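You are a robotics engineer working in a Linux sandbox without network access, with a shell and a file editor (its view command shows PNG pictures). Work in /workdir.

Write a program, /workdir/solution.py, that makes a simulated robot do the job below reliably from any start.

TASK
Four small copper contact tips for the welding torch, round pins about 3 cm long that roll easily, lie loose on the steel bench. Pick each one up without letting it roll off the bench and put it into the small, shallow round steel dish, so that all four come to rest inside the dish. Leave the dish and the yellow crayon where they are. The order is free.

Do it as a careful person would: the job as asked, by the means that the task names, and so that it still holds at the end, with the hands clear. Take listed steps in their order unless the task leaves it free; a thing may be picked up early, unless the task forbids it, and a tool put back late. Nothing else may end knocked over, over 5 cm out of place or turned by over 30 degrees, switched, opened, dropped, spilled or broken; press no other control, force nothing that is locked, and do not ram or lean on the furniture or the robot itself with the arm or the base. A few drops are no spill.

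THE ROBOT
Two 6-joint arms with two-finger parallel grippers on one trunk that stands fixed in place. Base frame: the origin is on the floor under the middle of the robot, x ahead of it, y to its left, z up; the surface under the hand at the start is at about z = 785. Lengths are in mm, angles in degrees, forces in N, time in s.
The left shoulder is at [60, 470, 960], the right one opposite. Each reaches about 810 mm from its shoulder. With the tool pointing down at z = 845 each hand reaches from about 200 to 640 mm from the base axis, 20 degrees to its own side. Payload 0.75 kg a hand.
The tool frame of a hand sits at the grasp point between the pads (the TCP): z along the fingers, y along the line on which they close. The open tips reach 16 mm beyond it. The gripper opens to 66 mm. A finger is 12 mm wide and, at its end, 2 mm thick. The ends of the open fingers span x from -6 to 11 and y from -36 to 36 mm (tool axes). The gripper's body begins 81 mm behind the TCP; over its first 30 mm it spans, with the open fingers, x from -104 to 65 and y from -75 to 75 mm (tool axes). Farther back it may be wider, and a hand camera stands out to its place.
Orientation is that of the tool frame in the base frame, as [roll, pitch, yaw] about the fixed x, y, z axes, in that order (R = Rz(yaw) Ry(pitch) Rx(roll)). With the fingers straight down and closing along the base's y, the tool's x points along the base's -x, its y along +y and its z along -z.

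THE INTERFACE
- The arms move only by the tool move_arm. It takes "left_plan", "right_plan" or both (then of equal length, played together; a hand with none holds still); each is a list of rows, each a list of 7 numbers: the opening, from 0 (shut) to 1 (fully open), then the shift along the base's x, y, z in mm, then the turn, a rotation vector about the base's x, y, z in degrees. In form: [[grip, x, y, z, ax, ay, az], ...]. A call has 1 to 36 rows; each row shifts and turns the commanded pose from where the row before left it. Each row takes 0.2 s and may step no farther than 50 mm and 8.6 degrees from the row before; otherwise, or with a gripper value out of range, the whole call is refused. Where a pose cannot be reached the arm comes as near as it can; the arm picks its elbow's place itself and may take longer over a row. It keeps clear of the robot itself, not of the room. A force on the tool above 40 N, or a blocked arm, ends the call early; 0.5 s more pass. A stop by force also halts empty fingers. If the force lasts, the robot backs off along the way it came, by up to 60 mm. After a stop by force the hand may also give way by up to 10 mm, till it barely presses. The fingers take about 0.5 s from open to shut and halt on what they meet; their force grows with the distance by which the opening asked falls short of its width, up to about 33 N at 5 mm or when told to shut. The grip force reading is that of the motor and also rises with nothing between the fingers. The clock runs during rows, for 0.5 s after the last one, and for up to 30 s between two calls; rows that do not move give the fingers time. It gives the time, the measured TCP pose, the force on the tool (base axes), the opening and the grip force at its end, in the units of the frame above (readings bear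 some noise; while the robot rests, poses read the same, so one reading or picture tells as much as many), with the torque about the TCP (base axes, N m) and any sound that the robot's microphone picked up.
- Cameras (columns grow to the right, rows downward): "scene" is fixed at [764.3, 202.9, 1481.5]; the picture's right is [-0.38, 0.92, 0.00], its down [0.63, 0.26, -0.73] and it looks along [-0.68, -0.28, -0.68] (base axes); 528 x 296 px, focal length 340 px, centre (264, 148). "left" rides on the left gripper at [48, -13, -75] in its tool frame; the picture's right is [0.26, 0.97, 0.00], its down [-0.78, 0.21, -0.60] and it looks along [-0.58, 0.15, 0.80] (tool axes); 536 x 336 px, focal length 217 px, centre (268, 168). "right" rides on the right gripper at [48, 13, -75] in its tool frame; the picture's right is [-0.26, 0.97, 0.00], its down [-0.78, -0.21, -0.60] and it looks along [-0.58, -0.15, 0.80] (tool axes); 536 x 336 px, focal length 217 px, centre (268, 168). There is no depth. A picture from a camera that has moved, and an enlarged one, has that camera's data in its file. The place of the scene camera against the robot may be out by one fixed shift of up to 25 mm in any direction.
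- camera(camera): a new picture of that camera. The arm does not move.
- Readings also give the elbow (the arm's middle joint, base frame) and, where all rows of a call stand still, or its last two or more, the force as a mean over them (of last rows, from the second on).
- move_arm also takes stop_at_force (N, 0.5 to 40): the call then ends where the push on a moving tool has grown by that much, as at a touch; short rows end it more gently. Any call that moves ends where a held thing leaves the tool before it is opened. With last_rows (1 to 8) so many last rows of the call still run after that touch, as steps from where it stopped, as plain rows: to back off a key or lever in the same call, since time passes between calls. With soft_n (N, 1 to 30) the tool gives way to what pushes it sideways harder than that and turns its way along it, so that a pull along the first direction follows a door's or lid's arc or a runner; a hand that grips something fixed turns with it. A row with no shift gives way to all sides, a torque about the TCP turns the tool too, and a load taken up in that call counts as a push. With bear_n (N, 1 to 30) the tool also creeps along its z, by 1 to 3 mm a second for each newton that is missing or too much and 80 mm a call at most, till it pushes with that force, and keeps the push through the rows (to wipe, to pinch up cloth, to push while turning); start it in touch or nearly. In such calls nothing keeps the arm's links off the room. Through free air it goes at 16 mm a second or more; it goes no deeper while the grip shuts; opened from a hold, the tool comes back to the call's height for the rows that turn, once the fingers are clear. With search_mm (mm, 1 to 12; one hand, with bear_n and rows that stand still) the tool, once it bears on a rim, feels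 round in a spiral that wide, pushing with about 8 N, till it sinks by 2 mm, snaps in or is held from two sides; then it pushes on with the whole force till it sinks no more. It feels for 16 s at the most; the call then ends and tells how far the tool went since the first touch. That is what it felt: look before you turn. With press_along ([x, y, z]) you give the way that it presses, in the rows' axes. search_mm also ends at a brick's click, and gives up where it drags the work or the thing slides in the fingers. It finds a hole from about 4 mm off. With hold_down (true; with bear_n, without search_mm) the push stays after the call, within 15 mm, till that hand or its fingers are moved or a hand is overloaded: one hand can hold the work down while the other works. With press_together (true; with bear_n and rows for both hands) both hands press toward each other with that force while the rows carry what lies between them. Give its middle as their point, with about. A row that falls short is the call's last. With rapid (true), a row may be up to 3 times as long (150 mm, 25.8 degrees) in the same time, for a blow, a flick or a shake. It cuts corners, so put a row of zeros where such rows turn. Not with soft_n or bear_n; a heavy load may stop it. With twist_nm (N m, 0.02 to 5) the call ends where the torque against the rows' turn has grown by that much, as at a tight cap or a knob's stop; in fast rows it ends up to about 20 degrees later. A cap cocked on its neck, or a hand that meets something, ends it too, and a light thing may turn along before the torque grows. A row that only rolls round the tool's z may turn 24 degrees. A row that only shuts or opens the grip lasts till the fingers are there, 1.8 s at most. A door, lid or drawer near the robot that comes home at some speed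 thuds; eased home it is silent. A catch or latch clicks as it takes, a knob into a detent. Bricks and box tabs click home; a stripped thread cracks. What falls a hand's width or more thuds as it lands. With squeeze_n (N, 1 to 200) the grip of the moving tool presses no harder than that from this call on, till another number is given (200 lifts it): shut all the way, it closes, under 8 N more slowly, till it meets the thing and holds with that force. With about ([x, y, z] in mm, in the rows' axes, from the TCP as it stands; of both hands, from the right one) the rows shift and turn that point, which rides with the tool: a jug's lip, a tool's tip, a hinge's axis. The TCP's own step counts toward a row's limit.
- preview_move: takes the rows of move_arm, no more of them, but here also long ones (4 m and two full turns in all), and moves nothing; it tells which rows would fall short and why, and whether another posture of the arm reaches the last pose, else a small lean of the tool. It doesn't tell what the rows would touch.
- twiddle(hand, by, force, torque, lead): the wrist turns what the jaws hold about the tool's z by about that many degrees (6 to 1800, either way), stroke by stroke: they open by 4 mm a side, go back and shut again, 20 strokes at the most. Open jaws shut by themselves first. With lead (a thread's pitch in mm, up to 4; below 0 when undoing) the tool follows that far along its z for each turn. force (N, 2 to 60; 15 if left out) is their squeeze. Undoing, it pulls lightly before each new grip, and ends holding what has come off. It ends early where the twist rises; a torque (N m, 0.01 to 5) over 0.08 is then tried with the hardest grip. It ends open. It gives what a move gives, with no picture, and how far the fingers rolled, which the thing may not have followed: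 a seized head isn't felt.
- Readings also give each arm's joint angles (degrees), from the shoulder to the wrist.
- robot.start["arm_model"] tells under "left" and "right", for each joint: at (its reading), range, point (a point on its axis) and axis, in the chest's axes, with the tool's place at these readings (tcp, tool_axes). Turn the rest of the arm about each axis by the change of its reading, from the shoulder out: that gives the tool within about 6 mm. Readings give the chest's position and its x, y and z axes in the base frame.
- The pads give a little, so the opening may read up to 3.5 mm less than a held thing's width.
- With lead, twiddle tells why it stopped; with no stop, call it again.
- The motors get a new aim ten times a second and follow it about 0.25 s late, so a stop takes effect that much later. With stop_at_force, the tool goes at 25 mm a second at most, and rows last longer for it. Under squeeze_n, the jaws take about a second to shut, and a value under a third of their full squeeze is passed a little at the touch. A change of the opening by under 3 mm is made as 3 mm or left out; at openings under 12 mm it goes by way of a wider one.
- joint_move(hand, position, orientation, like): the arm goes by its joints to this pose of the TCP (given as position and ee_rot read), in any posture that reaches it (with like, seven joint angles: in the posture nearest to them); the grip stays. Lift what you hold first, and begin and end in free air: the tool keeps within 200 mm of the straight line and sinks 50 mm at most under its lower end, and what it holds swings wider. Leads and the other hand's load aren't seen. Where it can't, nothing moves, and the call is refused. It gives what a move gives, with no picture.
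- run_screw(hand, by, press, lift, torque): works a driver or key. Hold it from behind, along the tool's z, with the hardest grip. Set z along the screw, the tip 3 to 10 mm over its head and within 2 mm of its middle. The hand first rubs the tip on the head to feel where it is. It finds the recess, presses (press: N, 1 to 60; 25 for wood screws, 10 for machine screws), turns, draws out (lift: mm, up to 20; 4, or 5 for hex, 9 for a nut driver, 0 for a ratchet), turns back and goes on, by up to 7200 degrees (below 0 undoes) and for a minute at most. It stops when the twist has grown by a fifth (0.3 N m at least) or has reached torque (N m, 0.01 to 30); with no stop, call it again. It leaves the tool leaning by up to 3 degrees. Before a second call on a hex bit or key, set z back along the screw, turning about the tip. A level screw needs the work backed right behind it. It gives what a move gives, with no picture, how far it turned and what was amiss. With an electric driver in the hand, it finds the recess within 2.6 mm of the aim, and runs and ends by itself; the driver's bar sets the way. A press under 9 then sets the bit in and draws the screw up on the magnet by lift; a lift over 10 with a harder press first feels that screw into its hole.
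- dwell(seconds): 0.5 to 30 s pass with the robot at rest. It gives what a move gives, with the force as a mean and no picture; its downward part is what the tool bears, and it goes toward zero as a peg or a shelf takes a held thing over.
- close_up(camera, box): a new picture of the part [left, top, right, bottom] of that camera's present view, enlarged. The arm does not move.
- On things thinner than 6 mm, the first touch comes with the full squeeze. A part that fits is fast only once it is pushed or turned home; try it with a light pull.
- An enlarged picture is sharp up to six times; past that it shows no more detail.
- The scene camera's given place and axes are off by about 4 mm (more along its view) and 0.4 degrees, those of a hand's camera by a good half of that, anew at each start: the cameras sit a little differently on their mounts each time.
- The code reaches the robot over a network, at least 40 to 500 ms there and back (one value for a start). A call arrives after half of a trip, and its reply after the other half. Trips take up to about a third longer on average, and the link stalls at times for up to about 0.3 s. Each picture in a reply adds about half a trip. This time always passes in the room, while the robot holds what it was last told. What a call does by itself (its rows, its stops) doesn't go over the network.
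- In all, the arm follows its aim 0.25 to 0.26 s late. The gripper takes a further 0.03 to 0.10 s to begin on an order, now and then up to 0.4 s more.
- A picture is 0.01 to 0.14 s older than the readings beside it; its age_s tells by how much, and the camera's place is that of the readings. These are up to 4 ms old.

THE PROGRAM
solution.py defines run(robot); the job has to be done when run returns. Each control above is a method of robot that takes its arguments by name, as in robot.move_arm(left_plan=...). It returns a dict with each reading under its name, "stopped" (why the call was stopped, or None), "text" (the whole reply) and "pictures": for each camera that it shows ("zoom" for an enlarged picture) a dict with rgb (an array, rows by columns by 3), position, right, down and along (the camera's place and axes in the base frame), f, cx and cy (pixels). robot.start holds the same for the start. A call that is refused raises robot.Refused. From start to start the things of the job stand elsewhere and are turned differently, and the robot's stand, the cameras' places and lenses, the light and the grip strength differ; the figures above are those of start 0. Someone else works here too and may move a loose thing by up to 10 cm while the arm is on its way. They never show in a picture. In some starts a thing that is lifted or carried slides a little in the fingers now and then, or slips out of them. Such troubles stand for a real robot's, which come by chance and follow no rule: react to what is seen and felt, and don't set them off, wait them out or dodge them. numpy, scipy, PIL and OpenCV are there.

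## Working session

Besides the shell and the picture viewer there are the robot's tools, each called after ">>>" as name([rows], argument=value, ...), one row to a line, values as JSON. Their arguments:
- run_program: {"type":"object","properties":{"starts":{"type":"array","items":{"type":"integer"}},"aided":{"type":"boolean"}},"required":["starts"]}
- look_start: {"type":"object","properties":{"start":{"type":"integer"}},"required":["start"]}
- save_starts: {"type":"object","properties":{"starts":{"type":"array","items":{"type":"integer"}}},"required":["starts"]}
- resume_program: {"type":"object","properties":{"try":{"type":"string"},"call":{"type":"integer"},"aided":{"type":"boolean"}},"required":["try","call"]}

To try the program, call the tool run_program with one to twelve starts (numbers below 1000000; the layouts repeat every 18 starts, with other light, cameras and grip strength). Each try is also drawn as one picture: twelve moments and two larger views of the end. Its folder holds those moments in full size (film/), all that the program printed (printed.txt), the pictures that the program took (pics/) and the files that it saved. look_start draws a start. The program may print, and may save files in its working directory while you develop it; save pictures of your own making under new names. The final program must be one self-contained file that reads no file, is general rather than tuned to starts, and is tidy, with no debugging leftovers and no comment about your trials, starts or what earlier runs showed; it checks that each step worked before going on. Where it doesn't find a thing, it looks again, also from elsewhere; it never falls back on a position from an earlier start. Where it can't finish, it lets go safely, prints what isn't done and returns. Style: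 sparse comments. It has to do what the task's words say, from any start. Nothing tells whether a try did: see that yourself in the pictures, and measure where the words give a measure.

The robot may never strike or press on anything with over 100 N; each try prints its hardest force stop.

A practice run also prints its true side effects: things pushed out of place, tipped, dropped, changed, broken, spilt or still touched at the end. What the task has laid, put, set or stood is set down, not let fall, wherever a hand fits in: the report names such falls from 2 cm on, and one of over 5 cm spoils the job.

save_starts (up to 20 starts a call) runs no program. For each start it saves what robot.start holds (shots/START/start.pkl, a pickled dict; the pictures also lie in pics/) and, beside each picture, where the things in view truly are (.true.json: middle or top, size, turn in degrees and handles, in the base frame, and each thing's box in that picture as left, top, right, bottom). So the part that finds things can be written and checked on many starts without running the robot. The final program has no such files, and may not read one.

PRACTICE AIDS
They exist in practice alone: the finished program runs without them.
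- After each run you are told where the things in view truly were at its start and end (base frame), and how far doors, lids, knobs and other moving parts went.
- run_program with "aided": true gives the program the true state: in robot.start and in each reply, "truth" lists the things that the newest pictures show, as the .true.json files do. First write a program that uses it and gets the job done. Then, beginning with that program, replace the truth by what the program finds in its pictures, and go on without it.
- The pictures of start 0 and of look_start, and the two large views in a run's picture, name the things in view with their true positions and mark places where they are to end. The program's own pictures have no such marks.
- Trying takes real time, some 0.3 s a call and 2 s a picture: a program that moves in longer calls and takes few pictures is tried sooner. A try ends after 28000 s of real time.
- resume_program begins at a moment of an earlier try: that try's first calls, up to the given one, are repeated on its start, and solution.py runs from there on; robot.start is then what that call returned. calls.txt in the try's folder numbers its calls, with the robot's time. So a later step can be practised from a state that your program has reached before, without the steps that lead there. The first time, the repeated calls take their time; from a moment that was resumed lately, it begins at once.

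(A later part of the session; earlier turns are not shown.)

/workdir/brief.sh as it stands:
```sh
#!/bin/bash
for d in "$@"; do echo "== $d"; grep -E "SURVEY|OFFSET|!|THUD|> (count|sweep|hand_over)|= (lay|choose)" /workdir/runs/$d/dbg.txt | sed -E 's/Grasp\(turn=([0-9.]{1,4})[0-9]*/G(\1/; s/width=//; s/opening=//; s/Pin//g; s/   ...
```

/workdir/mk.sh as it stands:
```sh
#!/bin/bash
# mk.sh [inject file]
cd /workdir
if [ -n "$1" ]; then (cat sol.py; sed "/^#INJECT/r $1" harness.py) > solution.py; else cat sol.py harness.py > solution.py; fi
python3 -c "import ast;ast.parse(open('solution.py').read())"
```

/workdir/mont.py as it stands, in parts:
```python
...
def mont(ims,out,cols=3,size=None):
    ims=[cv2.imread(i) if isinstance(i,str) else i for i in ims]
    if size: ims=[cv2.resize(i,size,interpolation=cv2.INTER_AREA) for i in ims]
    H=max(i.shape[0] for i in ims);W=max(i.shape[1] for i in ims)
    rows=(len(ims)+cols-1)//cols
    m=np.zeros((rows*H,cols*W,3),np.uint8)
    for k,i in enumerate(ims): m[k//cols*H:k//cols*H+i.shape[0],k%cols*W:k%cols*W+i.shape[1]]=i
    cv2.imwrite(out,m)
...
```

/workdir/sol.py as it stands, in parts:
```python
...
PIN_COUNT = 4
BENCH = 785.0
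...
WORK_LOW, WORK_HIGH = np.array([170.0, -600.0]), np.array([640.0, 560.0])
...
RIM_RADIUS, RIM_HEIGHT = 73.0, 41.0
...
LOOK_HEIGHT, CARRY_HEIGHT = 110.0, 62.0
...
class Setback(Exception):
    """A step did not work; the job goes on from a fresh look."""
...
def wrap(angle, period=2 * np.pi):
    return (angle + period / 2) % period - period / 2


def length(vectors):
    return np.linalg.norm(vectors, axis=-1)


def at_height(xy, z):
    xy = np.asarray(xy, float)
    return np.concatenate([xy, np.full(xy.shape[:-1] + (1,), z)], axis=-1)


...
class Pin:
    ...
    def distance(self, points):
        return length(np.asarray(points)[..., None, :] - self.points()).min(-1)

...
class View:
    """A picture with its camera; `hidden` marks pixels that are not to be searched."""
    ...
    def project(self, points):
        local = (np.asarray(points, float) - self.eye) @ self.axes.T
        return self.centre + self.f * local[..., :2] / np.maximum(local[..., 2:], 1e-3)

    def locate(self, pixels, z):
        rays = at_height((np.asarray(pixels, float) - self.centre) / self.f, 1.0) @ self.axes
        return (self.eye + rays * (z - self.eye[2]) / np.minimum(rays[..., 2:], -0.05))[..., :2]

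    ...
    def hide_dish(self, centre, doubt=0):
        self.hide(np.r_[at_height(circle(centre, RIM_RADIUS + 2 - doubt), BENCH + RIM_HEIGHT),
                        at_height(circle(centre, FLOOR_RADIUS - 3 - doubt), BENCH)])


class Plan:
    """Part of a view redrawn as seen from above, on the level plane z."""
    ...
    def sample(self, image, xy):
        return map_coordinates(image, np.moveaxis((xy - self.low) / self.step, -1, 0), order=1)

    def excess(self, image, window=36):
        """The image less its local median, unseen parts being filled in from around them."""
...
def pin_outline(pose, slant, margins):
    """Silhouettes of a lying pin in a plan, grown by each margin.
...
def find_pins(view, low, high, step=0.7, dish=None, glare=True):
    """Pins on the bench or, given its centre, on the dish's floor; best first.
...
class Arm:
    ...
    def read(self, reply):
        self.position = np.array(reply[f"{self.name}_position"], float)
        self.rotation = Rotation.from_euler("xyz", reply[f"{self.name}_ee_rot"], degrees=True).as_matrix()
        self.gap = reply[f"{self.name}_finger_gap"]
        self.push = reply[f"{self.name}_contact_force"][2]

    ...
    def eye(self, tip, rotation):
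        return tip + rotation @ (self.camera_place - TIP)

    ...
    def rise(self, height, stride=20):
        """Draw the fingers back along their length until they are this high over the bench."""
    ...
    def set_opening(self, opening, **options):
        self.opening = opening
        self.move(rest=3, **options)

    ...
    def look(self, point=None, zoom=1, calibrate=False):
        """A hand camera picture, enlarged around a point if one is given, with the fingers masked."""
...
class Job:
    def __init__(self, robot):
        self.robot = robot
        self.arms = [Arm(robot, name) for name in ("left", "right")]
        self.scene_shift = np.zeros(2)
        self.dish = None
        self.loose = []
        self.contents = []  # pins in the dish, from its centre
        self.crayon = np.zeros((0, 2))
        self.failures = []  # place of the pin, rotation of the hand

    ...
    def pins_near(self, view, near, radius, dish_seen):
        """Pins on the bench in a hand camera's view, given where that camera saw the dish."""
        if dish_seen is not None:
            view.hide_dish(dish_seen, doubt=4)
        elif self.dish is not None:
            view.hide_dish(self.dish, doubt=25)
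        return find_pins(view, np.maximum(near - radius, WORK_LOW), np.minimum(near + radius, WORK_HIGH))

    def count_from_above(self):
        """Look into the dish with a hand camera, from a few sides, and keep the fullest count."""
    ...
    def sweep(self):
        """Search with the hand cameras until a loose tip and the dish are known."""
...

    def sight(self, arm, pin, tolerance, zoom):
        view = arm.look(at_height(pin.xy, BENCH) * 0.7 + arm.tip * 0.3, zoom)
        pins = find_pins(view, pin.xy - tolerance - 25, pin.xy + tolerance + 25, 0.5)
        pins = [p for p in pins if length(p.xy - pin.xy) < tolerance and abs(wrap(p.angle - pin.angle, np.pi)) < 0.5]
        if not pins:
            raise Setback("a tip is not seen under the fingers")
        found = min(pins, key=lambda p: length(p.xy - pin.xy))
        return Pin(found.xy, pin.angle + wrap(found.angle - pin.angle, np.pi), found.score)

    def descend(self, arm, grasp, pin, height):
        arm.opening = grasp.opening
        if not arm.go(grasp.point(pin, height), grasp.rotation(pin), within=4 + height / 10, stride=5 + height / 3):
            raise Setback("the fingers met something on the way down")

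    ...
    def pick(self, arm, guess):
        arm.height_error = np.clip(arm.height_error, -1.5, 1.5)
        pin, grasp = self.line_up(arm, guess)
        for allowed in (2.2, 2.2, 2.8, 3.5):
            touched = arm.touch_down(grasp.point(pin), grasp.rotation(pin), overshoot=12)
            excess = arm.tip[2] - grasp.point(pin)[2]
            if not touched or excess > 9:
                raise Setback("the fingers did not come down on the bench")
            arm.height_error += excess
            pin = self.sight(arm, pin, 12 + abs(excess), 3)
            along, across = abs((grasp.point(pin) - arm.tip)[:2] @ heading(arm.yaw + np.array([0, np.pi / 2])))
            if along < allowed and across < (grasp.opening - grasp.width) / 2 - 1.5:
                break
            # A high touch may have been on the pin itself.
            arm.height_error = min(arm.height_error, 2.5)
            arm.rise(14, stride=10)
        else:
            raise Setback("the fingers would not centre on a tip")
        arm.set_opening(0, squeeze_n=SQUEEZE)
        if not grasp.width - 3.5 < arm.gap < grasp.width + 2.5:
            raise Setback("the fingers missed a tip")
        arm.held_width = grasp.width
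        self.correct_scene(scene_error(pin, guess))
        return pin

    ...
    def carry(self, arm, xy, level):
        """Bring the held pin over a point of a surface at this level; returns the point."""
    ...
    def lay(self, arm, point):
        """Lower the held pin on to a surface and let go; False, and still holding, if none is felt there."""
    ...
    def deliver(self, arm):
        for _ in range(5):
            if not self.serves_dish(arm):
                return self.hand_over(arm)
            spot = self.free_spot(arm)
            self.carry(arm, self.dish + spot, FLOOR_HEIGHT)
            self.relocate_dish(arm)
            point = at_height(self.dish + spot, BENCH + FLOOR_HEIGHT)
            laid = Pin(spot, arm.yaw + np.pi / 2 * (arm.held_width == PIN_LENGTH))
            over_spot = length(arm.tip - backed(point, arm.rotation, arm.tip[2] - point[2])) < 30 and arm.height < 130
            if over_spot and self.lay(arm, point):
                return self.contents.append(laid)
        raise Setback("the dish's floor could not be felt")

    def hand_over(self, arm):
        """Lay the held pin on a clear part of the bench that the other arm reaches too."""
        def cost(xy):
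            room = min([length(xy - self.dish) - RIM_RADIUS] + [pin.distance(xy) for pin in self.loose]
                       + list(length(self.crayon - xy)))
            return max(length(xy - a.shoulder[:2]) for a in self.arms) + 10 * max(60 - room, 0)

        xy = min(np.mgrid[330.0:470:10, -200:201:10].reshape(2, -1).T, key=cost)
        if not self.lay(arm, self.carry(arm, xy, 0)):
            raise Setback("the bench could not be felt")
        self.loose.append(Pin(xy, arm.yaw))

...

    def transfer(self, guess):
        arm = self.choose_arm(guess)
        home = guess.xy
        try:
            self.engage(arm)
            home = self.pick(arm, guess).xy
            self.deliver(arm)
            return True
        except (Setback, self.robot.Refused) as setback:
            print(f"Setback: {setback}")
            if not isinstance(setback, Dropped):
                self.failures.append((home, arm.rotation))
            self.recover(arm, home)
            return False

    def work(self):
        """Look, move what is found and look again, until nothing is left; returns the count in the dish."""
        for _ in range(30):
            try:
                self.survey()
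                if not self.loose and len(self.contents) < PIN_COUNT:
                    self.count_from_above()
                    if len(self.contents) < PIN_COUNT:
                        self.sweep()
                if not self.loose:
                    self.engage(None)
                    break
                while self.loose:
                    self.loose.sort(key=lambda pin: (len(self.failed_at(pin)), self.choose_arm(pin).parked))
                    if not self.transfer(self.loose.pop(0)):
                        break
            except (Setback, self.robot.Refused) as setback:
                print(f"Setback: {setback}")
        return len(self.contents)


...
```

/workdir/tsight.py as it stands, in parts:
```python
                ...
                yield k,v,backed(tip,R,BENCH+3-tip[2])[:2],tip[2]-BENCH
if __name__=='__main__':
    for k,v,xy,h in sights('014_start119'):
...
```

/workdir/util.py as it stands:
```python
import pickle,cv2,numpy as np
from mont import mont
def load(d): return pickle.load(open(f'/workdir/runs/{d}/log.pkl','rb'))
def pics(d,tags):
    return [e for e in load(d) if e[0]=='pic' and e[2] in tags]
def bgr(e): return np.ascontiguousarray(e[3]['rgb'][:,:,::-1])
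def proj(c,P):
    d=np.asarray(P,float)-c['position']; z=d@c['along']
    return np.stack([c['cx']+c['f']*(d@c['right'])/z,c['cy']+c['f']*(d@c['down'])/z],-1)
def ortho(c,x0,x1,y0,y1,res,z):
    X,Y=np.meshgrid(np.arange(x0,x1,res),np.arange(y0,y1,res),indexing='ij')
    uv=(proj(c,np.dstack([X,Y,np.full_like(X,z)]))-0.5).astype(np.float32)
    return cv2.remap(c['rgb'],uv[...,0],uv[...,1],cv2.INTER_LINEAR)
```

View /tmp/m.png

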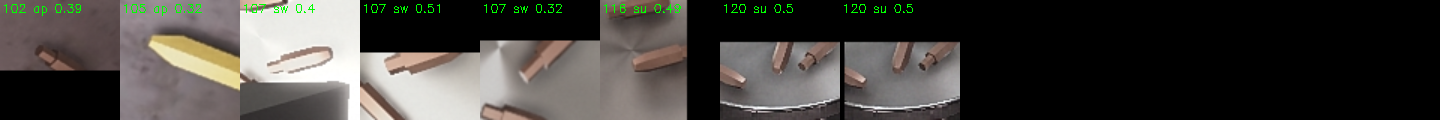

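```bash
cd /workdir && python3 - <<'E'
s=open('sol.py').read()
def rep(a,b,n=1):
    global s
    assert s.count(a)==n,(a,s.count(a))
    s=s.replace(a,b)
a=s.index("    def sight("); b=s.index("    def descend(")
s=s[:a]+'''    def sight(self, arm, pin, tolerance, zoom):
        """The same pin, measured again from where the hand is now."""
        view = arm.look(at_height(pin.xy, BENCH) * 0.7 + arm.tip * 0.3, zoom)
        for glare in (True, False):  # lit bench between the fingers' shadows can pass for glare
            pins = find_pins(view, pin.xy - tolerance - 25, pin.xy + tolerance + 25, 0.5, glare=glare)
            for found in sorted(pins, key=lambda p: length(p.xy - pin.xy)):
                turn = wrap(found.angle - pin.angle, np.pi)
                if length(found.xy - pin.xy) < tolerance and abs(turn) < 0.5:
                    return replace(found, angle=pin.angle + turn)
        raise Setback("a tip is not seen under the fingers")

'''+s[b:]
rep("grasp.width - 3.5 < arm.gap < grasp.width + 2.5","grasp.width - 3.5 < arm.gap < grasp.width + 1.5")
rep("        elif self.dish is not None:\n            view.hide_dish(self.dish, doubt=25)","        if self.dish is not None:\n            view.hide_dish(self.dish, doubt=25)")
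rep("        self.contents = []  # pins in the dish, from its centre\n","        self.contents = []  # pins in the dish, from its centre\n        self.delivered = 0\n")
rep("""                return self.contents.append(laid)
""","""                self.contents.append(laid)
                self.delivered += 1
                return
""")
a=s.index("    def hand_over("); b=s.index("    def transfer(")
s=s[:a]+'''    def clear_spot(self):
        """A clear place on the bench that both arms reach."""
        def cost(xy):
            room = min([length(xy - self.dish) - RIM_RADIUS] + [pin.distance(xy) for pin in self.loose]
                       + list(length(self.crayon - xy)))
            return max(length(xy - a.shoulder[:2]) for a in self.arms) + 10 * max(60 - room, 0)

        return min(np.mgrid[330.0:470:10, -200:201:10].reshape(2, -1).T, key=cost)

    def hand_over(self, arm):
        xy = self.clear_spot()
        if not self.lay(arm, self.carry(arm, xy, 0)):
            raise Setback("the bench could not be felt")
        self.loose.append(Pin(xy, arm.yaw))

    def recover(self, arm, home):
        """After a setback, put back what is held and get the fingers clear."""
        for spot in (home, self.clear_spot()) * 2:
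            try:
                if arm.held_width and self.lay(arm, self.carry(arm, spot, 0)):
                    return
                if not arm.held_width:
                    if arm.opening == 0 and arm.height < 10:
                        arm.set_opening(arm.gap + 12)
                    return arm.rise(LOOK_HEIGHT)
            except (Setback, self.robot.Refused) as setback:
                print(f"Setback: {setback}")

'''+s[b:]
rep("""                    self.count_from_above()
                    if len(self.contents) < PIN_COUNT:
                        self.sweep()
""","""                    self.count_from_above()
                if not self.loose and min(len(self.contents), self.delivered) < PIN_COUNT:
                    self.sweep()
""")
open('sol.py','w').write(s)
E
awk 'length>120' sol.py; ./mk.sh; cp sol.py sol_v4.py
```

```text
(no output)
```

>>> run_program(starts=[201,202,203,204,205,206,207,208,209,210,211,212])

```text
start 201: the program ran to its end; ended at 308 s after 250 calls; force stops 0; side effects: none; picture: runs/015_start201/film.png
truly, at the start (base frame, mm): contact tip middle [361.0, 175.0, 788.0], turned -66.0 degrees; tip dish middle [344.0, 47.0, 806.0], turned -165.0 degrees; contact tip middle [417.0, 168.0, 788.0], turned 8.0 degrees; contact tip middle [363.0, -90.0, 788.0], turned -51.0 degrees; contact tip middle [335.0, -234.0, 788.0], turned 10.0 degrees; yellow marking crayon middle [395.0, 340.0, 790.0], turned -90.0 degrees; angle bracket middle [587.0, -100.0, 804.0], turned -90.0 degrees; fillet base plate middle [570.0, -100.0, 787.0], turned -90.0 degrees; channel offcut middle [610.0, 106.0, 810.0], turned -92.0 degrees; channel offcut middle [610.0, 29.0, 810.0], turned -90.0 degrees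; butt joint plate middle [564.0, 340.0, 787.0], turned -90.0 degrees; butt joint plate middle [616.0, 340.0, 787.0], turned -90.0 degrees
truly, at the end (base frame, mm): contact tip middle [410.0, 77.0, 802.0], turned -50.0 degrees; tip dish middle [427.0, 61.0, 806.0], turned -168.0 degrees; contact tip middle [447.0, 82.0, 802.0], turned -46.0 degrees; contact tip middle [448.0, 46.0, 802.0], turned 46.0 degrees; contact tip middle [422.0, 52.0, 802.0], turned 51.0 degrees; yellow marking crayon middle [395.0, 340.0, 790.0], turned -90.0 degrees
truly, parts that move: near clamp arm turns from 0 (shut) to 85 (open) degrees: 1.3 at the start, 1.3 to 1.3 on the way, 1.3 at the end
Setback: a tip slipped from the fingers
All four contact tips are in the dish.

start 202: the program ran to its end; ended at 216 s after 206 calls; force stops 0; side effects: none; picture: runs/015_start202/film.png
truly, at the start (base frame, mm): contact tip middle [373.0, 163.0, 788.0], turned -117.0 degrees; tip dish middle [449.0, 24.0, 806.0], turned 142.0 degrees; contact tip middle [406.0, 312.0, 788.0], turned 158.0 degrees; contact tip middle [479.0, -111.0, 788.0], turned -30.0 degrees; contact tip middle [337.0, -133.0, 788.0], turned -170.0 degrees; yellow marking crayon middle [445.0, 340.0, 790.0], turned -90.0 degrees; fillet base plate middle [620.0, -100.0, 787.0], turned -90.0 degrees; angle bracket middle [637.0, -100.0, 804.0], turned -90.0 degrees; channel offcut middle [660.0, 29.0, 810.0], turned -90.0 degrees
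truly, at the end (base frame, mm): contact tip middle [459.0, 46.0, 802.0], turned 136.0 degrees; tip dish middle [448.0, 24.0, 806.0], turned 141.0 degrees; contact tip middle [429.0, 33.0, 802.0], turned 133.0 degrees; contact tip middle [437.0, 7.0, 802.0], turned 51.0 degrees; yellow marking crayon middle [445.0, 340.0, 790.0], turned -90.0 degrees
truly, parts that move: near clamp arm turns from 0 (shut) to 85 (open) degrees: 1.3 at the start, 1.3 to 1.3 on the way, 1.3 at the end; near clamp handle turns from 0 (shut) to 60 (open) degrees: -0 at the start, -0 to -0 on the way, -0 at the end
All four contact tips are in the dish.

start 203: the program ran to its end; ended at 340 s after 385 calls; force stops 0; side effects: none; picture: runs/015_start203/film.png
truly, at the start (base frame, mm): contact tip middle [448.0, 138.0, 788.0], turned 81.0 degrees; tip dish middle [382.0, 1.0, 806.0], turned 87.0 degrees; contact tip middle [391.0, 131.0, 788.0], turned -3.0 degrees; contact tip middle [447.0, -166.0, 788.0], turned -4.0 degrees; contact tip middle [306.0, -155.0, 788.0], turned 82.0 degrees; fillet base plate middle [570.0, -150.0, 787.0], turned -90.0 degrees; angle bracket middle [587.0, -150.0, 804.0], turned -90.0 degrees; channel offcut middle [610.0, -21.0, 810.0], turned -90.0 degrees; yellow marking crayon middle [395.0, 290.0, 790.0], turned -90.0 degrees; channel offcut middle [610.0, 56.0, 810.0], turned -92.0 degrees; near frame rail middle [745.0, -108.0, 869.0], turned -90.0 degrees
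truly, at the end (base frame, mm): contact tip middle [380.0, 19.0, 802.0], turned 122.0 degrees; tip dish middle [382.0, 1.0, 806.0], turned 88.0 degrees; contact tip middle [353.0, -2.0, 802.0], turned -60.0 degrees; contact tip middle [379.0, -26.0, 802.0], turned 55.0 degrees; contact tip middle [407.0, -12.0, 802.0], turned -127.0 degrees; yellow marking crayon middle [395.0, 290.0, 790.0], turned -90.0 degrees; butt joint plate middle [564.0, 290.0, 787.0], turned -90.0 degrees
truly, parts that move: near clamp arm turns from 0 (shut) to 85 (open) degrees: 1.3 at the start, 1.3 to 1.3 on the way, 1.3 at the end; near clamp handle turns from 0 (shut) to 60 (open) degrees: -0 at the start, -0 to -0 on the way, -0 at the end
Setback: the fingers would not centre on a tip
Setback: a tip is not found where it was seen
Setback: a tip is not found where it was seen
Setback: a tip is not found where it was seen
All four contact tips are in the dish.

start 204: the program ran to its end; ended at 231 s after 210 calls; force stops 0; side effects: none; picture: runs/015_start204/film.png
truly, at the start (base frame, mm): contact tip middle [319.0, 96.0, 788.0], turned -87.0 degrees; tip dish middle [333.0, -40.0, 806.0], turned -142.0 degrees; contact tip middle [393.0, 201.0, 788.0], turned 24.0 degrees; contact tip middle [388.0, -173.0, 788.0], turned -8.0 degrees; contact tip middle [360.0, -380.0, 788.0], turned 53.0 degrees; yellow marking crayon middle [395.0, 290.0, 790.0], turned -90.0 degrees; angle bracket middle [587.0, -150.0, 804.0], turned -90.0 degrees; fillet base plate middle [570.0, -150.0, 787.0], turned -90.0 degrees; channel offcut middle [610.0, 56.0, 810.0], turned -92.0 degrees; channel offcut middle [610.0, -21.0, 810.0], turned -90.0 degrees
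truly, at the end (base frame, mm): contact tip middle [343.0, -62.0, 802.0], turned -62.0 degrees; tip dish middle [333.0, -40.0, 806.0], turned -142.0 degrees; contact tip middle [309.0, -48.0, 802.0], turned -66.0 degrees; contact tip middle [334.0, -13.0, 802.0], turned 62.0 degrees; contact tip middle [358.0, -37.0, 802.0], turned 59.0 degrees; yellow marking crayon middle [395.0, 290.0, 790.0], turned -90.0 degrees
truly, parts that move: near clamp arm turns from 0 (shut) to 85 (open) degrees: 1.3 at the start, 1.3 to 1.3 on the way, 1.3 at the end; first ram pusher slides from 0 (shut) to 25 (open) mm: 21.7 at the start, 21.7 to 21.7 on the way, 21.7 at the end; near clamp handle turns from 0 (shut) to 60 (open) degrees: -0 at the start, -0 to -0 on the way, -0 at the end
All four contact tips are in the dish.

start 205: the program ran to its end; ended at 212 s after 239 calls; force stops 0; side effects: none; picture: runs/015_start205/film.png
truly, at the start (base frame, mm): contact tip middle [354.0, 198.0, 788.0], turned -72.0 degrees; tip dish middle [339.0, 18.0, 806.0], turned -180.0 degrees; contact tip middle [399.0, 125.0, 788.0], turned -5.0 degrees; contact tip middle [354.0, -138.0, 788.0], turned 65.0 degrees; contact tip middle [428.0, -331.0, 788.0], turned -114.0 degrees; yellow marking crayon middle [395.0, 240.0, 790.0], turned -90.0 degrees; angle bracket middle [587.0, -200.0, 804.0], turned -90.0 degrees; fillet base plate middle [570.0, -200.0, 787.0], turned -90.0 degrees; butt joint plate middle [564.0, 240.0, 787.0], turned -90.0 degrees; channel offcut middle [610.0, -71.0, 810.0], turned -90.0 degrees; channel offcut middle [610.0, 6.0, 810.0], turned -92.0 degrees
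truly, at the end (base frame, mm): contact tip middle [364.0, 21.0, 802.0], turned -55.0 degrees; tip dish middle [339.0, 18.0, 806.0], turned -180.0 degrees; contact tip middle [333.0, 41.0, 802.0], turned -56.0 degrees; contact tip middle [333.0, 6.0, 802.0], turned 61.0 degrees; contact tip middle [352.0, -7.0, 802.0], turned -122.0 degrees; yellow marking crayon middle [395.0, 240.0, 790.0], turned -90.0 degrees
All four contact tips are in the dish.

start 206: the program ran to its end; ended at 188 s after 202 calls; force stops 0; side effects: none; picture: runs/015_start206/film.png
truly, at the start (base frame, mm): contact tip middle [330.0, 213.0, 788.0], turned 13.0 degrees; tip dish middle [354.0, -7.0, 806.0], turned -4.0 degrees; contact tip middle [369.0, 189.0, 788.0], turned 103.0 degrees; contact tip middle [348.0, -167.0, 788.0], turned -48.0 degrees; contact tip middle [365.0, -282.0, 788.0], turned -100.0 degrees; yellow marking crayon middle [395.0, 290.0, 790.0], turned -90.0 degrees; channel offcut middle [610.0, 56.0, 810.0], turned -92.0 degrees; channel offcut middle [610.0, -21.0, 810.0], turned -90.0 degrees; butt joint plate middle [564.0, 290.0, 787.0], turned -90.0 degrees; butt joint plate middle [616.0, 290.0, 787.0], turned -90.0 degrees; fillet base plate middle [570.0, -150.0, 787.0], turned -90.0 degrees; angle bracket middle [587.0, -150.0, 804.0], turned -90.0 degrees
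truly, at the end (base frame, mm): contact tip middle [354.0, 5.0, 802.0], turned -69.0 degrees; tip dish middle [354.0, -7.0, 806.0], turned -3.0 degrees; contact tip middle [332.0, -9.0, 802.0], turned 114.0 degrees; contact tip middle [378.0, 3.0, 802.0], turned 54.0 degrees; contact tip middle [358.0, -28.0, 802.0], turned -126.0 degrees
truly, parts that move: near clamp arm turns from 0 (shut) to 85 (open) degrees: 1.3 at the start, 1.3 to 1.3 on the way, 1.3 at the end
All four contact tips are in the dish.

start 207: the program ran to its end; ended at 182 s after 194 calls; force stops 0; side effects: none; picture: runs/015_start207/film.png
truly, at the start (base frame, mm): contact tip middle [366.0, 62.0, 788.0], turned 121.0 degrees; tip dish middle [318.0, -71.0, 806.0], turned 68.0 degrees; contact tip middle [262.0, 206.0, 788.0], turned -171.0 degrees; contact tip middle [439.0, -204.0, 788.0], turned 23.0 degrees; contact tip middle [378.0, -215.0, 788.0], turned -84.0 degrees; yellow marking crayon middle [395.0, 240.0, 790.0], turned -90.0 degrees; angle bracket middle [587.0, -200.0, 804.0], turned -90.0 degrees; fillet base plate middle [570.0, -200.0, 787.0], turned -90.0 degrees; channel offcut middle [610.0, 6.0, 810.0], turned -92.0 degrees; channel offcut middle [610.0, -71.0, 810.0], turned -90.0 degrees; butt joint plate middle [564.0, 240.0, 787.0], turned -90.0 degrees
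truly, at the end (base frame, mm): contact tip middle [309.0, -54.0, 802.0], turned 116.0 degrees; tip dish middle [318.0, -70.0, 806.0], turned 68.0 degrees; contact tip middle [340.0, -51.0, 802.0], turned 121.0 degrees; contact tip middle [311.0, -85.0, 802.0], turned 58.0 degrees; contact tip middle [335.0, -90.0, 802.0], turned -124.0 degrees
truly, parts that move: near clamp arm turns from 0 (shut) to 85 (open) degrees: 1.3 at the start, 1.3 to 1.3 on the way, 1.3 at the end; near clamp handle turns from 0 (shut) to 60 (open) degrees: -0 at the start, -0 to -0 on the way, -0 at the end
All four contact tips are in the dish.

start 208: the program ran to its end; ended at 230 s after 203 calls; force stops 0; side effects: none; picture: runs/015_start208/film.png
truly, at the start (base frame, mm): contact tip middle [333.0, 167.0, 788.0], turned 166.0 degrees; tip dish middle [356.0, -16.0, 806.0], turned -162.0 degrees; contact tip middle [457.0, 152.0, 788.0], turned 10.0 degrees; contact tip middle [334.0, -149.0, 788.0], turned 110.0 degrees; contact tip middle [406.0, -201.0, 788.0], turned -13.0 degrees; fillet base plate middle [570.0, -150.0, 787.0], turned -90.0 degrees; angle bracket middle [587.0, -150.0, 804.0], turned -90.0 degrees; yellow marking crayon middle [395.0, 290.0, 790.0], turned -90.0 degrees; channel offcut middle [610.0, -21.0, 810.0], turned -90.0 degrees; channel offcut middle [610.0, 56.0, 810.0], turned -92.0 degrees
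truly, at the end (base frame, mm): contact tip middle [335.0, -17.0, 802.0], turned 120.0 degrees; tip dish middle [356.0, -16.0, 806.0], turned -162.0 degrees; contact tip middle [354.0, 3.0, 802.0], turned -61.0 degrees; contact tip middle [377.0, -1.0, 802.0], turned 56.0 degrees; contact tip middle [354.0, -31.0, 802.0], turned 56.0 degrees
truly, parts that move: near clamp arm turns from 0 (shut) to 85 (open) degrees: 1.3 at the start, 1.3 to 1.3 on the way, 1.3 at the end; near clamp handle turns from 0 (shut) to 60 (open) degrees: -0 at the start, -0 to -0 on the way, -0 at the end
All four contact tips are in the dish.

start 209: the program ran to its end; ended at 270 s after 239 calls; force stops 0; side effects: none; picture: runs/015_start209/film.png
truly, at the start (base frame, mm): contact tip middle [356.0, 112.0, 788.0], turned 102.0 degrees; tip dish middle [417.0, -51.0, 806.0], turned 87.0 degrees; contact tip middle [362.0, 212.0, 788.0], turned 9.0 degrees; contact tip middle [323.0, -214.0, 788.0], turned 154.0 degrees; contact tip middle [433.0, -232.0, 788.0], turned -108.0 degrees; yellow marking crayon middle [395.0, 240.0, 790.0], turned -90.0 degrees; angle bracket middle [587.0, -200.0, 804.0], turned -90.0 degrees; fillet base plate middle [570.0, -200.0, 787.0], turned -90.0 degrees; channel offcut middle [610.0, -71.0, 810.0], turned -90.0 degrees; butt joint plate middle [564.0, 240.0, 787.0], turned -90.0 degrees; channel offcut middle [610.0, 6.0, 810.0], turned -92.0 degrees; butt joint plate middle [616.0, 240.0, 787.0], turned -90.0 degrees; near frame rail middle [745.0, -158.0, 869.0], turned -90.0 degrees
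truly, at the end (base frame, mm): contact tip middle [438.0, -67.0, 802.0], turned 126.0 degrees; tip dish middle [416.0, -49.0, 806.0], turned 89.0 degrees; contact tip middle [438.0, -29.0, 802.0], turned -51.0 degrees; contact tip middle [411.0, -60.0, 802.0], turned -121.0 degrees; contact tip middle [395.0, -36.0, 802.0], turned -125.0 degrees; yellow marking crayon middle [395.0, 240.0, 790.0], turned -90.0 degrees
truly, parts that move: near clamp arm turns from 0 (shut) to 85 (open) degrees: 1.3 at the start, 1.3 to 1.3 on the way, 1.3 at the end; near clamp handle turns from 0 (shut) to 60 (open) degrees: -0 at the start, -0 to -0 on the way, -0 at the end
All four contact tips are in the dish.

start 210: the program ran to its end; ended at 240 s after 227 calls; force stops 0; side effects: none; picture: runs/015_start210/film.png
truly, at the start (base frame, mm): contact tip middle [388.0, 97.0, 788.0], turned -100.0 degrees; tip dish middle [316.0, -59.0, 806.0], turned -87.0 degrees; contact tip middle [399.0, 227.0, 788.0], turned 87.0 degrees; contact tip middle [477.0, -99.0, 788.0], turned 83.0 degrees; contact tip middle [416.0, -234.0, 788.0], turned 47.0 degrees; yellow marking crayon middle [395.0, 290.0, 790.0], turned -90.0 degrees; channel offcut middle [610.0, 56.0, 810.0], turned -92.0 degrees; fillet base plate middle [570.0, -150.0, 787.0], turned -90.0 degrees; angle bracket middle [587.0, -150.0, 804.0], turned -90.0 degrees; channel offcut middle [610.0, -21.0, 810.0], turned -90.0 degrees; butt joint plate middle [564.0, 290.0, 787.0], turned -90.0 degrees; butt joint plate middle [616.0, 290.0, 787.0], turned -90.0 degrees
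truly, at the end (base frame, mm): contact tip middle [298.0, -69.0, 802.0], turned -67.0 degrees; tip dish middle [315.0, -57.0, 806.0], turned -87.0 degrees; contact tip middle [328.0, -80.0, 802.0], turned 116.0 degrees; contact tip middle [325.0, -38.0, 802.0], turned 54.0 degrees; contact tip middle [350.0, -58.0, 802.0], turned 62.0 degrees; yellow marking crayon middle [395.0, 290.0, 790.0], turned -90.0 degrees
truly, parts that move: near clamp arm turns from 0 (shut) to 85 (open) degrees: 1.3 at the start, 1.3 to 1.3 on the way, 1.3 at the end; near clamp handle turns from 0 (shut) to 60 (open) degrees: -0 at the start, -0 to -0 on the way, -0 at the end
All four contact tips are in the dish.

start 211: the program ran to its end; ended at 245 s after 238 calls; force stops 0; side effects: none; picture: runs/015_start211/film.png
truly, at the start (base frame, mm): contact tip middle [494.0, 142.0, 788.0], turned 6.0 degrees; tip dish middle [402.0, 14.0, 806.0], turned 81.0 degrees; contact tip middle [287.0, 108.0, 788.0], turned 43.0 degrees; contact tip middle [313.0, -112.0, 788.0], turned -119.0 degrees; contact tip middle [448.0, -170.0, 788.0], turned 66.0 degrees; yellow marking crayon middle [395.0, 340.0, 790.0], turned -90.0 degrees; fillet base plate middle [570.0, -100.0, 787.0], turned -90.0 degrees; angle bracket middle [587.0, -100.0, 804.0], turned -90.0 degrees; channel offcut middle [610.0, 106.0, 810.0], turned -92.0 degrees; butt joint plate middle [564.0, 340.0, 787.0], turned -90.0 degrees; channel offcut middle [610.0, 29.0, 810.0], turned -90.0 degrees; butt joint plate middle [616.0, 340.0, 787.0], turned -90.0 degrees
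truly, at the end (base frame, mm): contact tip middle [430.0, 17.0, 802.0], turned -54.0 degrees; tip dish middle [401.0, 14.0, 806.0], turned 81.0 degrees; contact tip middle [403.0, 32.0, 802.0], turned -55.0 degrees; contact tip middle [379.0, 6.0, 802.0], turned -123.0 degrees; contact tip middle [412.0, -1.0, 802.0], turned 54.0 degrees; yellow marking crayon middle [395.0, 340.0, 790.0], turned -90.0 degrees; butt joint plate middle [564.0, 340.0, 787.0], turned -90.0 degrees
All four contact tips are in the dish.

start 212: the program ran to its end; ended at 252 s after 255 calls; force stops 0; side effects: none; picture: runs/015_start212/film.png
truly, at the start (base frame, mm): contact tip middle [263.0, 118.0, 788.0], turned -109.0 degrees; tip dish middle [330.0, -40.0, 806.0], turned 163.0 degrees; contact tip middle [407.0, 143.0, 788.0], turned -135.0 degrees; contact tip middle [471.0, -121.0, 788.0], turned 99.0 degrees; contact tip middle [458.0, -180.0, 788.0], turned 169.0 degrees; angle bracket middle [587.0, -100.0, 804.0], turned -90.0 degrees; fillet base plate middle [570.0, -100.0, 787.0], turned -90.0 degrees; channel offcut middle [610.0, 29.0, 810.0], turned -90.0 degrees; yellow marking crayon middle [395.0, 340.0, 790.0], turned -90.0 degrees; channel offcut middle [610.0, 106.0, 810.0], turned -92.0 degrees
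truly, at the end (base frame, mm): contact tip middle [337.0, -66.0, 802.0], turned -62.0 degrees; tip dish middle [329.0, -39.0, 806.0], turned 162.0 degrees; contact tip middle [308.0, -50.0, 802.0], turned 114.0 degrees; contact tip middle [341.0, -34.0, 802.0], turned 58.0 degrees; contact tip middle [326.0, -7.0, 802.0], turned -120.0 degrees; yellow marking crayon middle [395.0, 340.0, 790.0], turned -90.0 degrees; butt joint plate middle [564.0, 340.0, 787.0], turned -90.0 degrees
truly, parts that move: near clamp arm turns from 0 (shut) to 85 (open) degrees: 1.3 at the start, 1.3 to 1.3 on the way, 1.3 at the end; near clamp handle turns from 0 (shut) to 60 (open) degrees: -0 at the start, -0 to -0 on the way, -0 at the end; first ram pusher slides from 0 (shut) to 25 (open) mm: 21.7 at the start, 21.7 to 21.7 on the way, 21.7 at the end
Setback: a tip is not found where it was seen
Setback: a tip is not found where it was seen
All four contact tips are in the dish.
```

```bash
cd /workdir && for s in 203 212 201; do ./brief.sh 015_start$s | grep -v -E "! (line_up|pick) Setback\('a tip is not found" | sed -E 's/\[\( */[/g; s/SURVEY/S/' | cut -c1-260; done; tail -3 runs/015_start202/dbg.txt | grep SURVEY; grep SURVEY runs/015_start202/dbg.txt | tail -1
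```

```text
== 015_start203
 S [366.2 12.7] loose [[ 432.1 -156.5] -5 s0.74),([ 291. -145.6] 83 s0.67),([433.2 149.7] 84 s0.61),([375.9 142.7] 355 s0.56),([374.4 292.6] 274 s0.55),([374.7 328.6] 276 s0.37)] in []
 = choose_grasp G(q0 l0 r0 o24 room51) [-1.1 3.1] h 52.7 e 0.0; [-1.3 2.4] h 15.1 e 0.0; [-2.3 -1. ] h -0.1 e -0.2; [-1.9 -0.9] h -0.2 e -0.1; = lay True
 = choose_grasp G(q0 l0 r0 o24 room49) [4.6 0.3] h 52.4 e -0.1; [1.6 2.3] h 16.0 e -0.1; [ 3. -1.6] h -0.1 e 0.0; [ 3.6 -1. ] h 0.2 e -0.2; [ 3. -2.] h -0.2 e 0.0; [ 4.1 -1.9] h 0.0 e 0.0; ! pick Setback('the fingers would not centre on a tip')
 S [381.2 1.7] loose [[ 306.2 -156.6] 83 s0.66),([448.6 138.7] 83 s0.61),([391.1 131.8] 355 s0.57),([389.9 282.1] 94 s0.54),([390.1 317.9] 276 s0.38)] in [[ -2.3 -27.7] 58 s0.53)]
 = choose_grasp G(q2 l0 r0 o24 room26) [-6.7 3.2] h 52.9 e 0.0; [-4.7 3.9] h 14.7 e 0.0; [-0.3 0.9] h 0.1 e 1.5; = lay True
 = choose_grasp G(q0 l0 r0 o24 room25) [5.2 7.4] h 50.3 e 1.5; [3.7 3. ] h 15.5 e 1.5; [0.7 1.8] h 0.2 e 1.9; = lay True
 ! approach Setback('a tip is not found where it was seen')
 S [380. 6.4] loose [[ 304. -151.9] 83 s0.66),([387.7 286.6] 275 s0.55),([388. 322.3] 275 s0.37)] in [[-1.8 17.1] 124 s0.81),([-28.2 -4.4] 301 s0.78),([ -3.2 -28. ] 57 s0.52)]
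 ! approach Setback('a tip is not found where it was seen')
 S [380. 6.4] loose [[ 304.1 -151.8] 83 s0.67),([387.8 285.8] 94 s0.54),([387.9 322. ] 274 s0.35)] in [[-1.8 17.1] 123 s0.81),([-28.2 -4.4] 301 s0.79),([ -3.3 -27.9] 58 s0.52)]
 = choose_grasp G(q2 l0 r0 o24 room42) [-2.2 -2.9] h 52.3 e 0.0; [-1.7 -2.1] h 15.3 e 0.0; [-2.2 -2.6] h 0.0 e -0.2; [-3.1 -1.1] h -0.3 e -0.1; [ 1. -3.7] h 0.1 e -0.5; = lay True
 ! approach Setback('a tip is not found where it was seen')
 S [385. 0.] loose [] in [[-1.9 17.1] 124 s0.83),([-28.3 -4.4] 301 s0.81),([ -3.3 -27.9] 58 s0.52),([ 27.9 -13.1] 69 s0.35)]
== 015_start212
 S [337.5 -45.6] loose [[ 479.3 -125.3] 99 s0.81),([ 466.7 -184.4] 170 s0.81),([414.4 137. ] 228 s0.68),([270.9 111.5] 253 s0.60)] in []
 = choose_grasp G(q0 l0 r0 o24 room41) [-3.5 0.2] h 54.8 e 0.0; [-3.8 -4.5] h 15.6 e 0.0; [-5.4 0.7] h -0.0 e 1.5; [-1.3 -0.1] h 0.1 e 1.3; = lay True
 = choose_grasp G(q2 l0 r0 o24 room58) [ 8.2 -3.5] h 49.0 e 1.3; [ 3.4 -3.4] h 17.5 e 1.3; [2. 0.2] h 0.3 e 1.7; = lay True
 = choose_grasp G(q2 l0 r0 o24 room55) [ 5.5 -0.8] h 53.1 e 0.0; [6.2 0.3] h 15.0 e 0.0; [-0. 1.6] h -0.3 e 2.1; = lay True
 = choose_grasp G(q0 l0 r0 o24 room49) [-3.5 3.4] h 51.4 e 1.5; [-1.7 1. ] h 16.7 e 1.5; [0.3 0.8] h -0.1 e 2.1; = lay True
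 S [327.5 -35.8] loose [[387.2 334.8] 271 s0.52)] in [[-19.7 -11.8] 116 s0.83),([ 9.2 -27.1] 299 s0.81),([13. 5.] 59 s0.74),([-2.8 32.3] 241 s0.62)]
 ! approach Setback('a tip is not found where it was seen')
 S [327.5 -35.8] loose [[387.2 334. ] 272 s0.53)] in [[-19.7 -11.8] 116 s0.82),([ 9.1 -27. ] 300 s0.81),([13. 5.] 58 s0.72),([-2.8 32.3] 241 s0.62)]
 ! approach Setback('a tip is not found where it was seen')
 S [327.5 -35.8] loose [] in [[-19.7 -11.8] 116 s0.83),([ 9.3 -27.2] 300 s0.80),([13. 5.] 59 s0.73),([-2.9 32.3] 241 s0.62)]
== 015_start201
 S [338.8 57.5] loose [[410.8 177.8] 8 s0.77),([355.3 184.5] 293 s0.75),([358.4 -79.2] 309 s0.69),([ 330.9 -222. ] 12 s0.66)] in []
 = choose_grasp G(q0 l0 r0 o24 room28) [-0.1 -1.6] h 51.3 e 0.0; [-1.1 -1.5] h 15.3 e 0.0; [ 0.2 -0.7] h -0.3 e -0.6; = lay True
 = choose_grasp G(q0 l0 r0 o24 room22) [ 2.2 -1.1] h 50.7 e -0.6; [ 1.1 -2.7] h 16.1 e -0.6; [-0. -2.] h -0.6 e -0.4; = lay True
 = choose_grasp G(q0 l0 r0 o24 room50) [-2.2 -6.6] h 57.1 e 0.0; [-4.3 -2.5] h 14.5 e 0.0; [-1.9 -0.4] h -0.1 e -1.5; ! carry Dropped('a tip slipped from the fingers')
 ! deliver Dropped('a tip slipped from the fingers')
 S [428.8 71.2] loose [[374.4 -48.5] 15 s0.74),([ 335.4 -227. ] 12 s0.67)] in [[18.4 19.6] 315 s0.82),([-18.5 12.9] 312 s0.80)]
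 = choose_grasp G(q0 l0 r0 o24 room15) [-6.5 -1. ] h 55.5 e -1.5; [-4.4 2.9] h 15.9 e -1.5; [0.2 0.3] h 0.2 e -2.1; = lay True
 = choose_grasp G(q0 l0 r0 o24 room135) [-6.6 4.2] h 52.7 e -1.5; [-4.2 3.9] h 15.1 e -1.5; [1. 0.7] h -0.1 e -0.9; = lay True
 S [426.2 65. ] loose [] in [[ 20.5 -16.7] 47 s0.90),([ -5.8 -10.7] 51 s0.88),([19.6 20.1] 314 s0.84),([-17.3 14.3] 311 s0.80)]
  SURVEY [453.8  23.8] loose [] in [Pin([-16.3 -18.3] 49 s0.83),Pin([  0.7 -22.9] 226 s0.79),Pin([ 6.3 20.6] 138 s0.67),Pin([-23.7   8.1] 133 s0.56)]
  SURVEY [453.8  23.8] loose [] in [Pin([-16.3 -18.3] 49 s0.83),Pin([  0.7 -22.9] 226 s0.79),Pin([ 6.3 20.6] 138 s0.67),Pin([-23.7   8.1] 133 s0.56)]
```

```bash
cd /workdir && cat > tcray.py <<'E'
from tsight import *
ims=[]
for d,xy,which in (('015_start203',(374.4,300),0),('015_start212',(395,332),0),('015_start212',(395,332),-1),('015_start204',(395,290),0)):
    P=[e for e in load(d) if e[0]=='pic' and e[1]=='scene' and 'box' in e[5]]
    c=[e for e in P if (abs(View(e[3]).project(at_height(xy,790))-View(e[3]).size/2)<View(e[3]).size/2-25).all()]
    e=c[which]; v=View(e[3]); u=v.project(at_height(xy,790)).astype(int); im=cv2.copyMakeBorder(bgr(e),60,60,60,60,0)
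    ims.append(cv2.resize(im[u[1]:u[1]+120,u[0]:u[0]+120],(360,360),interpolation=cv2.INTER_NEAREST))
    plan=Plan(v,np.array(xy)-50,np.array(xy)+50,790,0.7); rgb=v.rgb
    ims.append(cv2.resize(np.dstack([plan.yellow*255]*3).astype(np.uint8),(360,360),interpolation=cv2.INTER_NEAREST))
    w=plan.excess(plan.warmth); b=plan.excess(plan.grey); m=(w>0.1)|(b>0.4)
    px=v.project(at_height(plan.xy[m],790)).astype(int); px=px[(px>0).all(1)&(px<v.size).all(1)]
    print(d,np.percentile(rgb[px[:,1],px[:,0]],[25,50,75],axis=0).round().tolist(),np.median(rgb,(0,1)))
mont(ims,'/tmp/m.png',4)
E
python3 tcray.py
```

```text
015_start203 [[194.0, 181.0, 110.0], [219.0, 207.0, 128.0], [227.0, 228.0, 172.0]] [105. 102. 104.]
015_start212 [[201.0, 186.0, 101.0], [215.0, 200.0, 119.0], [223.0, 223.0, 169.0]] [87. 89. 91.]
015_start212 [[197.0, 185.0, 101.0], [214.0, 199.0, 116.0], [222.0, 223.0, 166.0]] [130. 121. 120.]
015_start204 [[152.0, 131.0, 74.0], [187.0, 162.0, 101.0], [216.0, 198.0, 121.0]] [111. 103. 106.]
```

View /tmp/m.png

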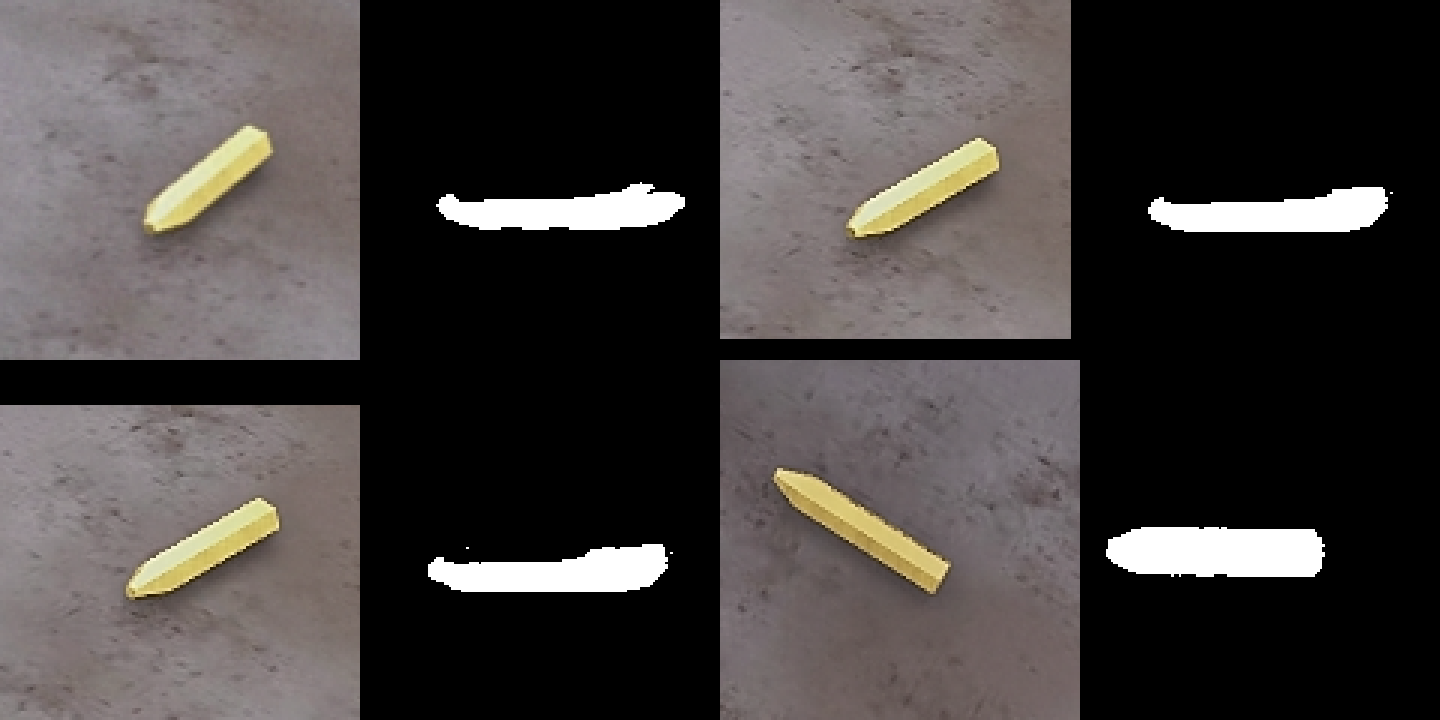

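```bash
cd /workdir && cat > thue.py <<'E'
from tsight import *
from multiprocessing import Pool
import re
def hue(v,xy,angle,z):
    plan=Plan(v,xy-40,xy+40,z,0.7)
    px=np.clip(v.project(at_height(plan.xy,z))-0.5,-9,9999).astype(np.float32)
    r,g,b=np.moveaxis(np.log(cv2.remap(cv2.GaussianBlur(v.rgb,(0,0),0.6),px,None,cv2.INTER_LINEAR,borderMode=cv2.BORDER_REPLICATE)+8),2,0)
    warm,red=plan.excess(r-b),plan.excess(r-g)
    o=pin_outline(np.r_[xy,angle*14,0],(xy-v.eye[:2])/(v.eye[2]-z),(-1.5,-0.7))
    return plan.sample(red,o).mean(),plan.sample(warm,o).mean(),plan.sample(plan.seen.astype(np.float32),o).mean()
def one(d):
    L=load(d); out=[]; v=None
    for e in L:
        if e[0]=='pic': last=e
        if e[0]=='call' and e[1]=='find_pins' and e[2][-2] in ('sight','approach','survey') and 'box' in last[5]:
            if last[1]=='scene' and last[5]['box'][2]-last[5]['box'][0]<160: continue
            v=View(last[3])
            for p in find_pins(v,*((lambda c:(c-110,c+110))(v.locate(v.size/2,BENCH)) if last[1]!='scene' else (WORK_LOW,WORK_HIGH))) if 'Pin' in e[3] else []:
                u=v.project(at_height(p.xy,BENCH+3)).astype(int); im=cv2.copyMakeBorder(bgr(last),40,40,40,40,0)
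                out.append((d,last[1],*hue(v,p.xy,p.angle,BENCH+3.6),im[u[1]:u[1]+80,u[0]:u[0]+80]))
    return out
if __name__=='__main__':
    ds=[d.split('/')[1] for p in sys.argv[1:] for d in sorted(glob.glob('runs/'+p))]
    X=sum(Pool(2).map(one,ds),[]); pickle.dump(X,open('/tmp/hue.pkl','wb'))
    X.sort(key=lambda x:x[2]/max(x[3],0.01)); print(len(X),np.percentile([x[2]/max(x[3],.01) for x in X],[1,3,5,10,25,50,75,95]).round(2)); ims=[]
    for d,c,r,w,s,im in X[:48]:
        if im.shape[:2]!=(80,80): continue
        im=cv2.resize(im,(120,120)); cv2.putText(im,f'{d[-3:]}{c[0]} {r/max(w,.01):.2f} {w:.2f}',(2,12),0,0.4,(0,255,0),1); ims.append(im)
    mont(ims,'/tmp/m.png',12)
E
time python3 thue.py '012*' '015*'
```

```text
664 [-0.37 -0.33  0.47  0.52  0.55  0.57  0.59  0.63]
real	1m48.156s
user	3m9.431s
sys	0m3.088s
```

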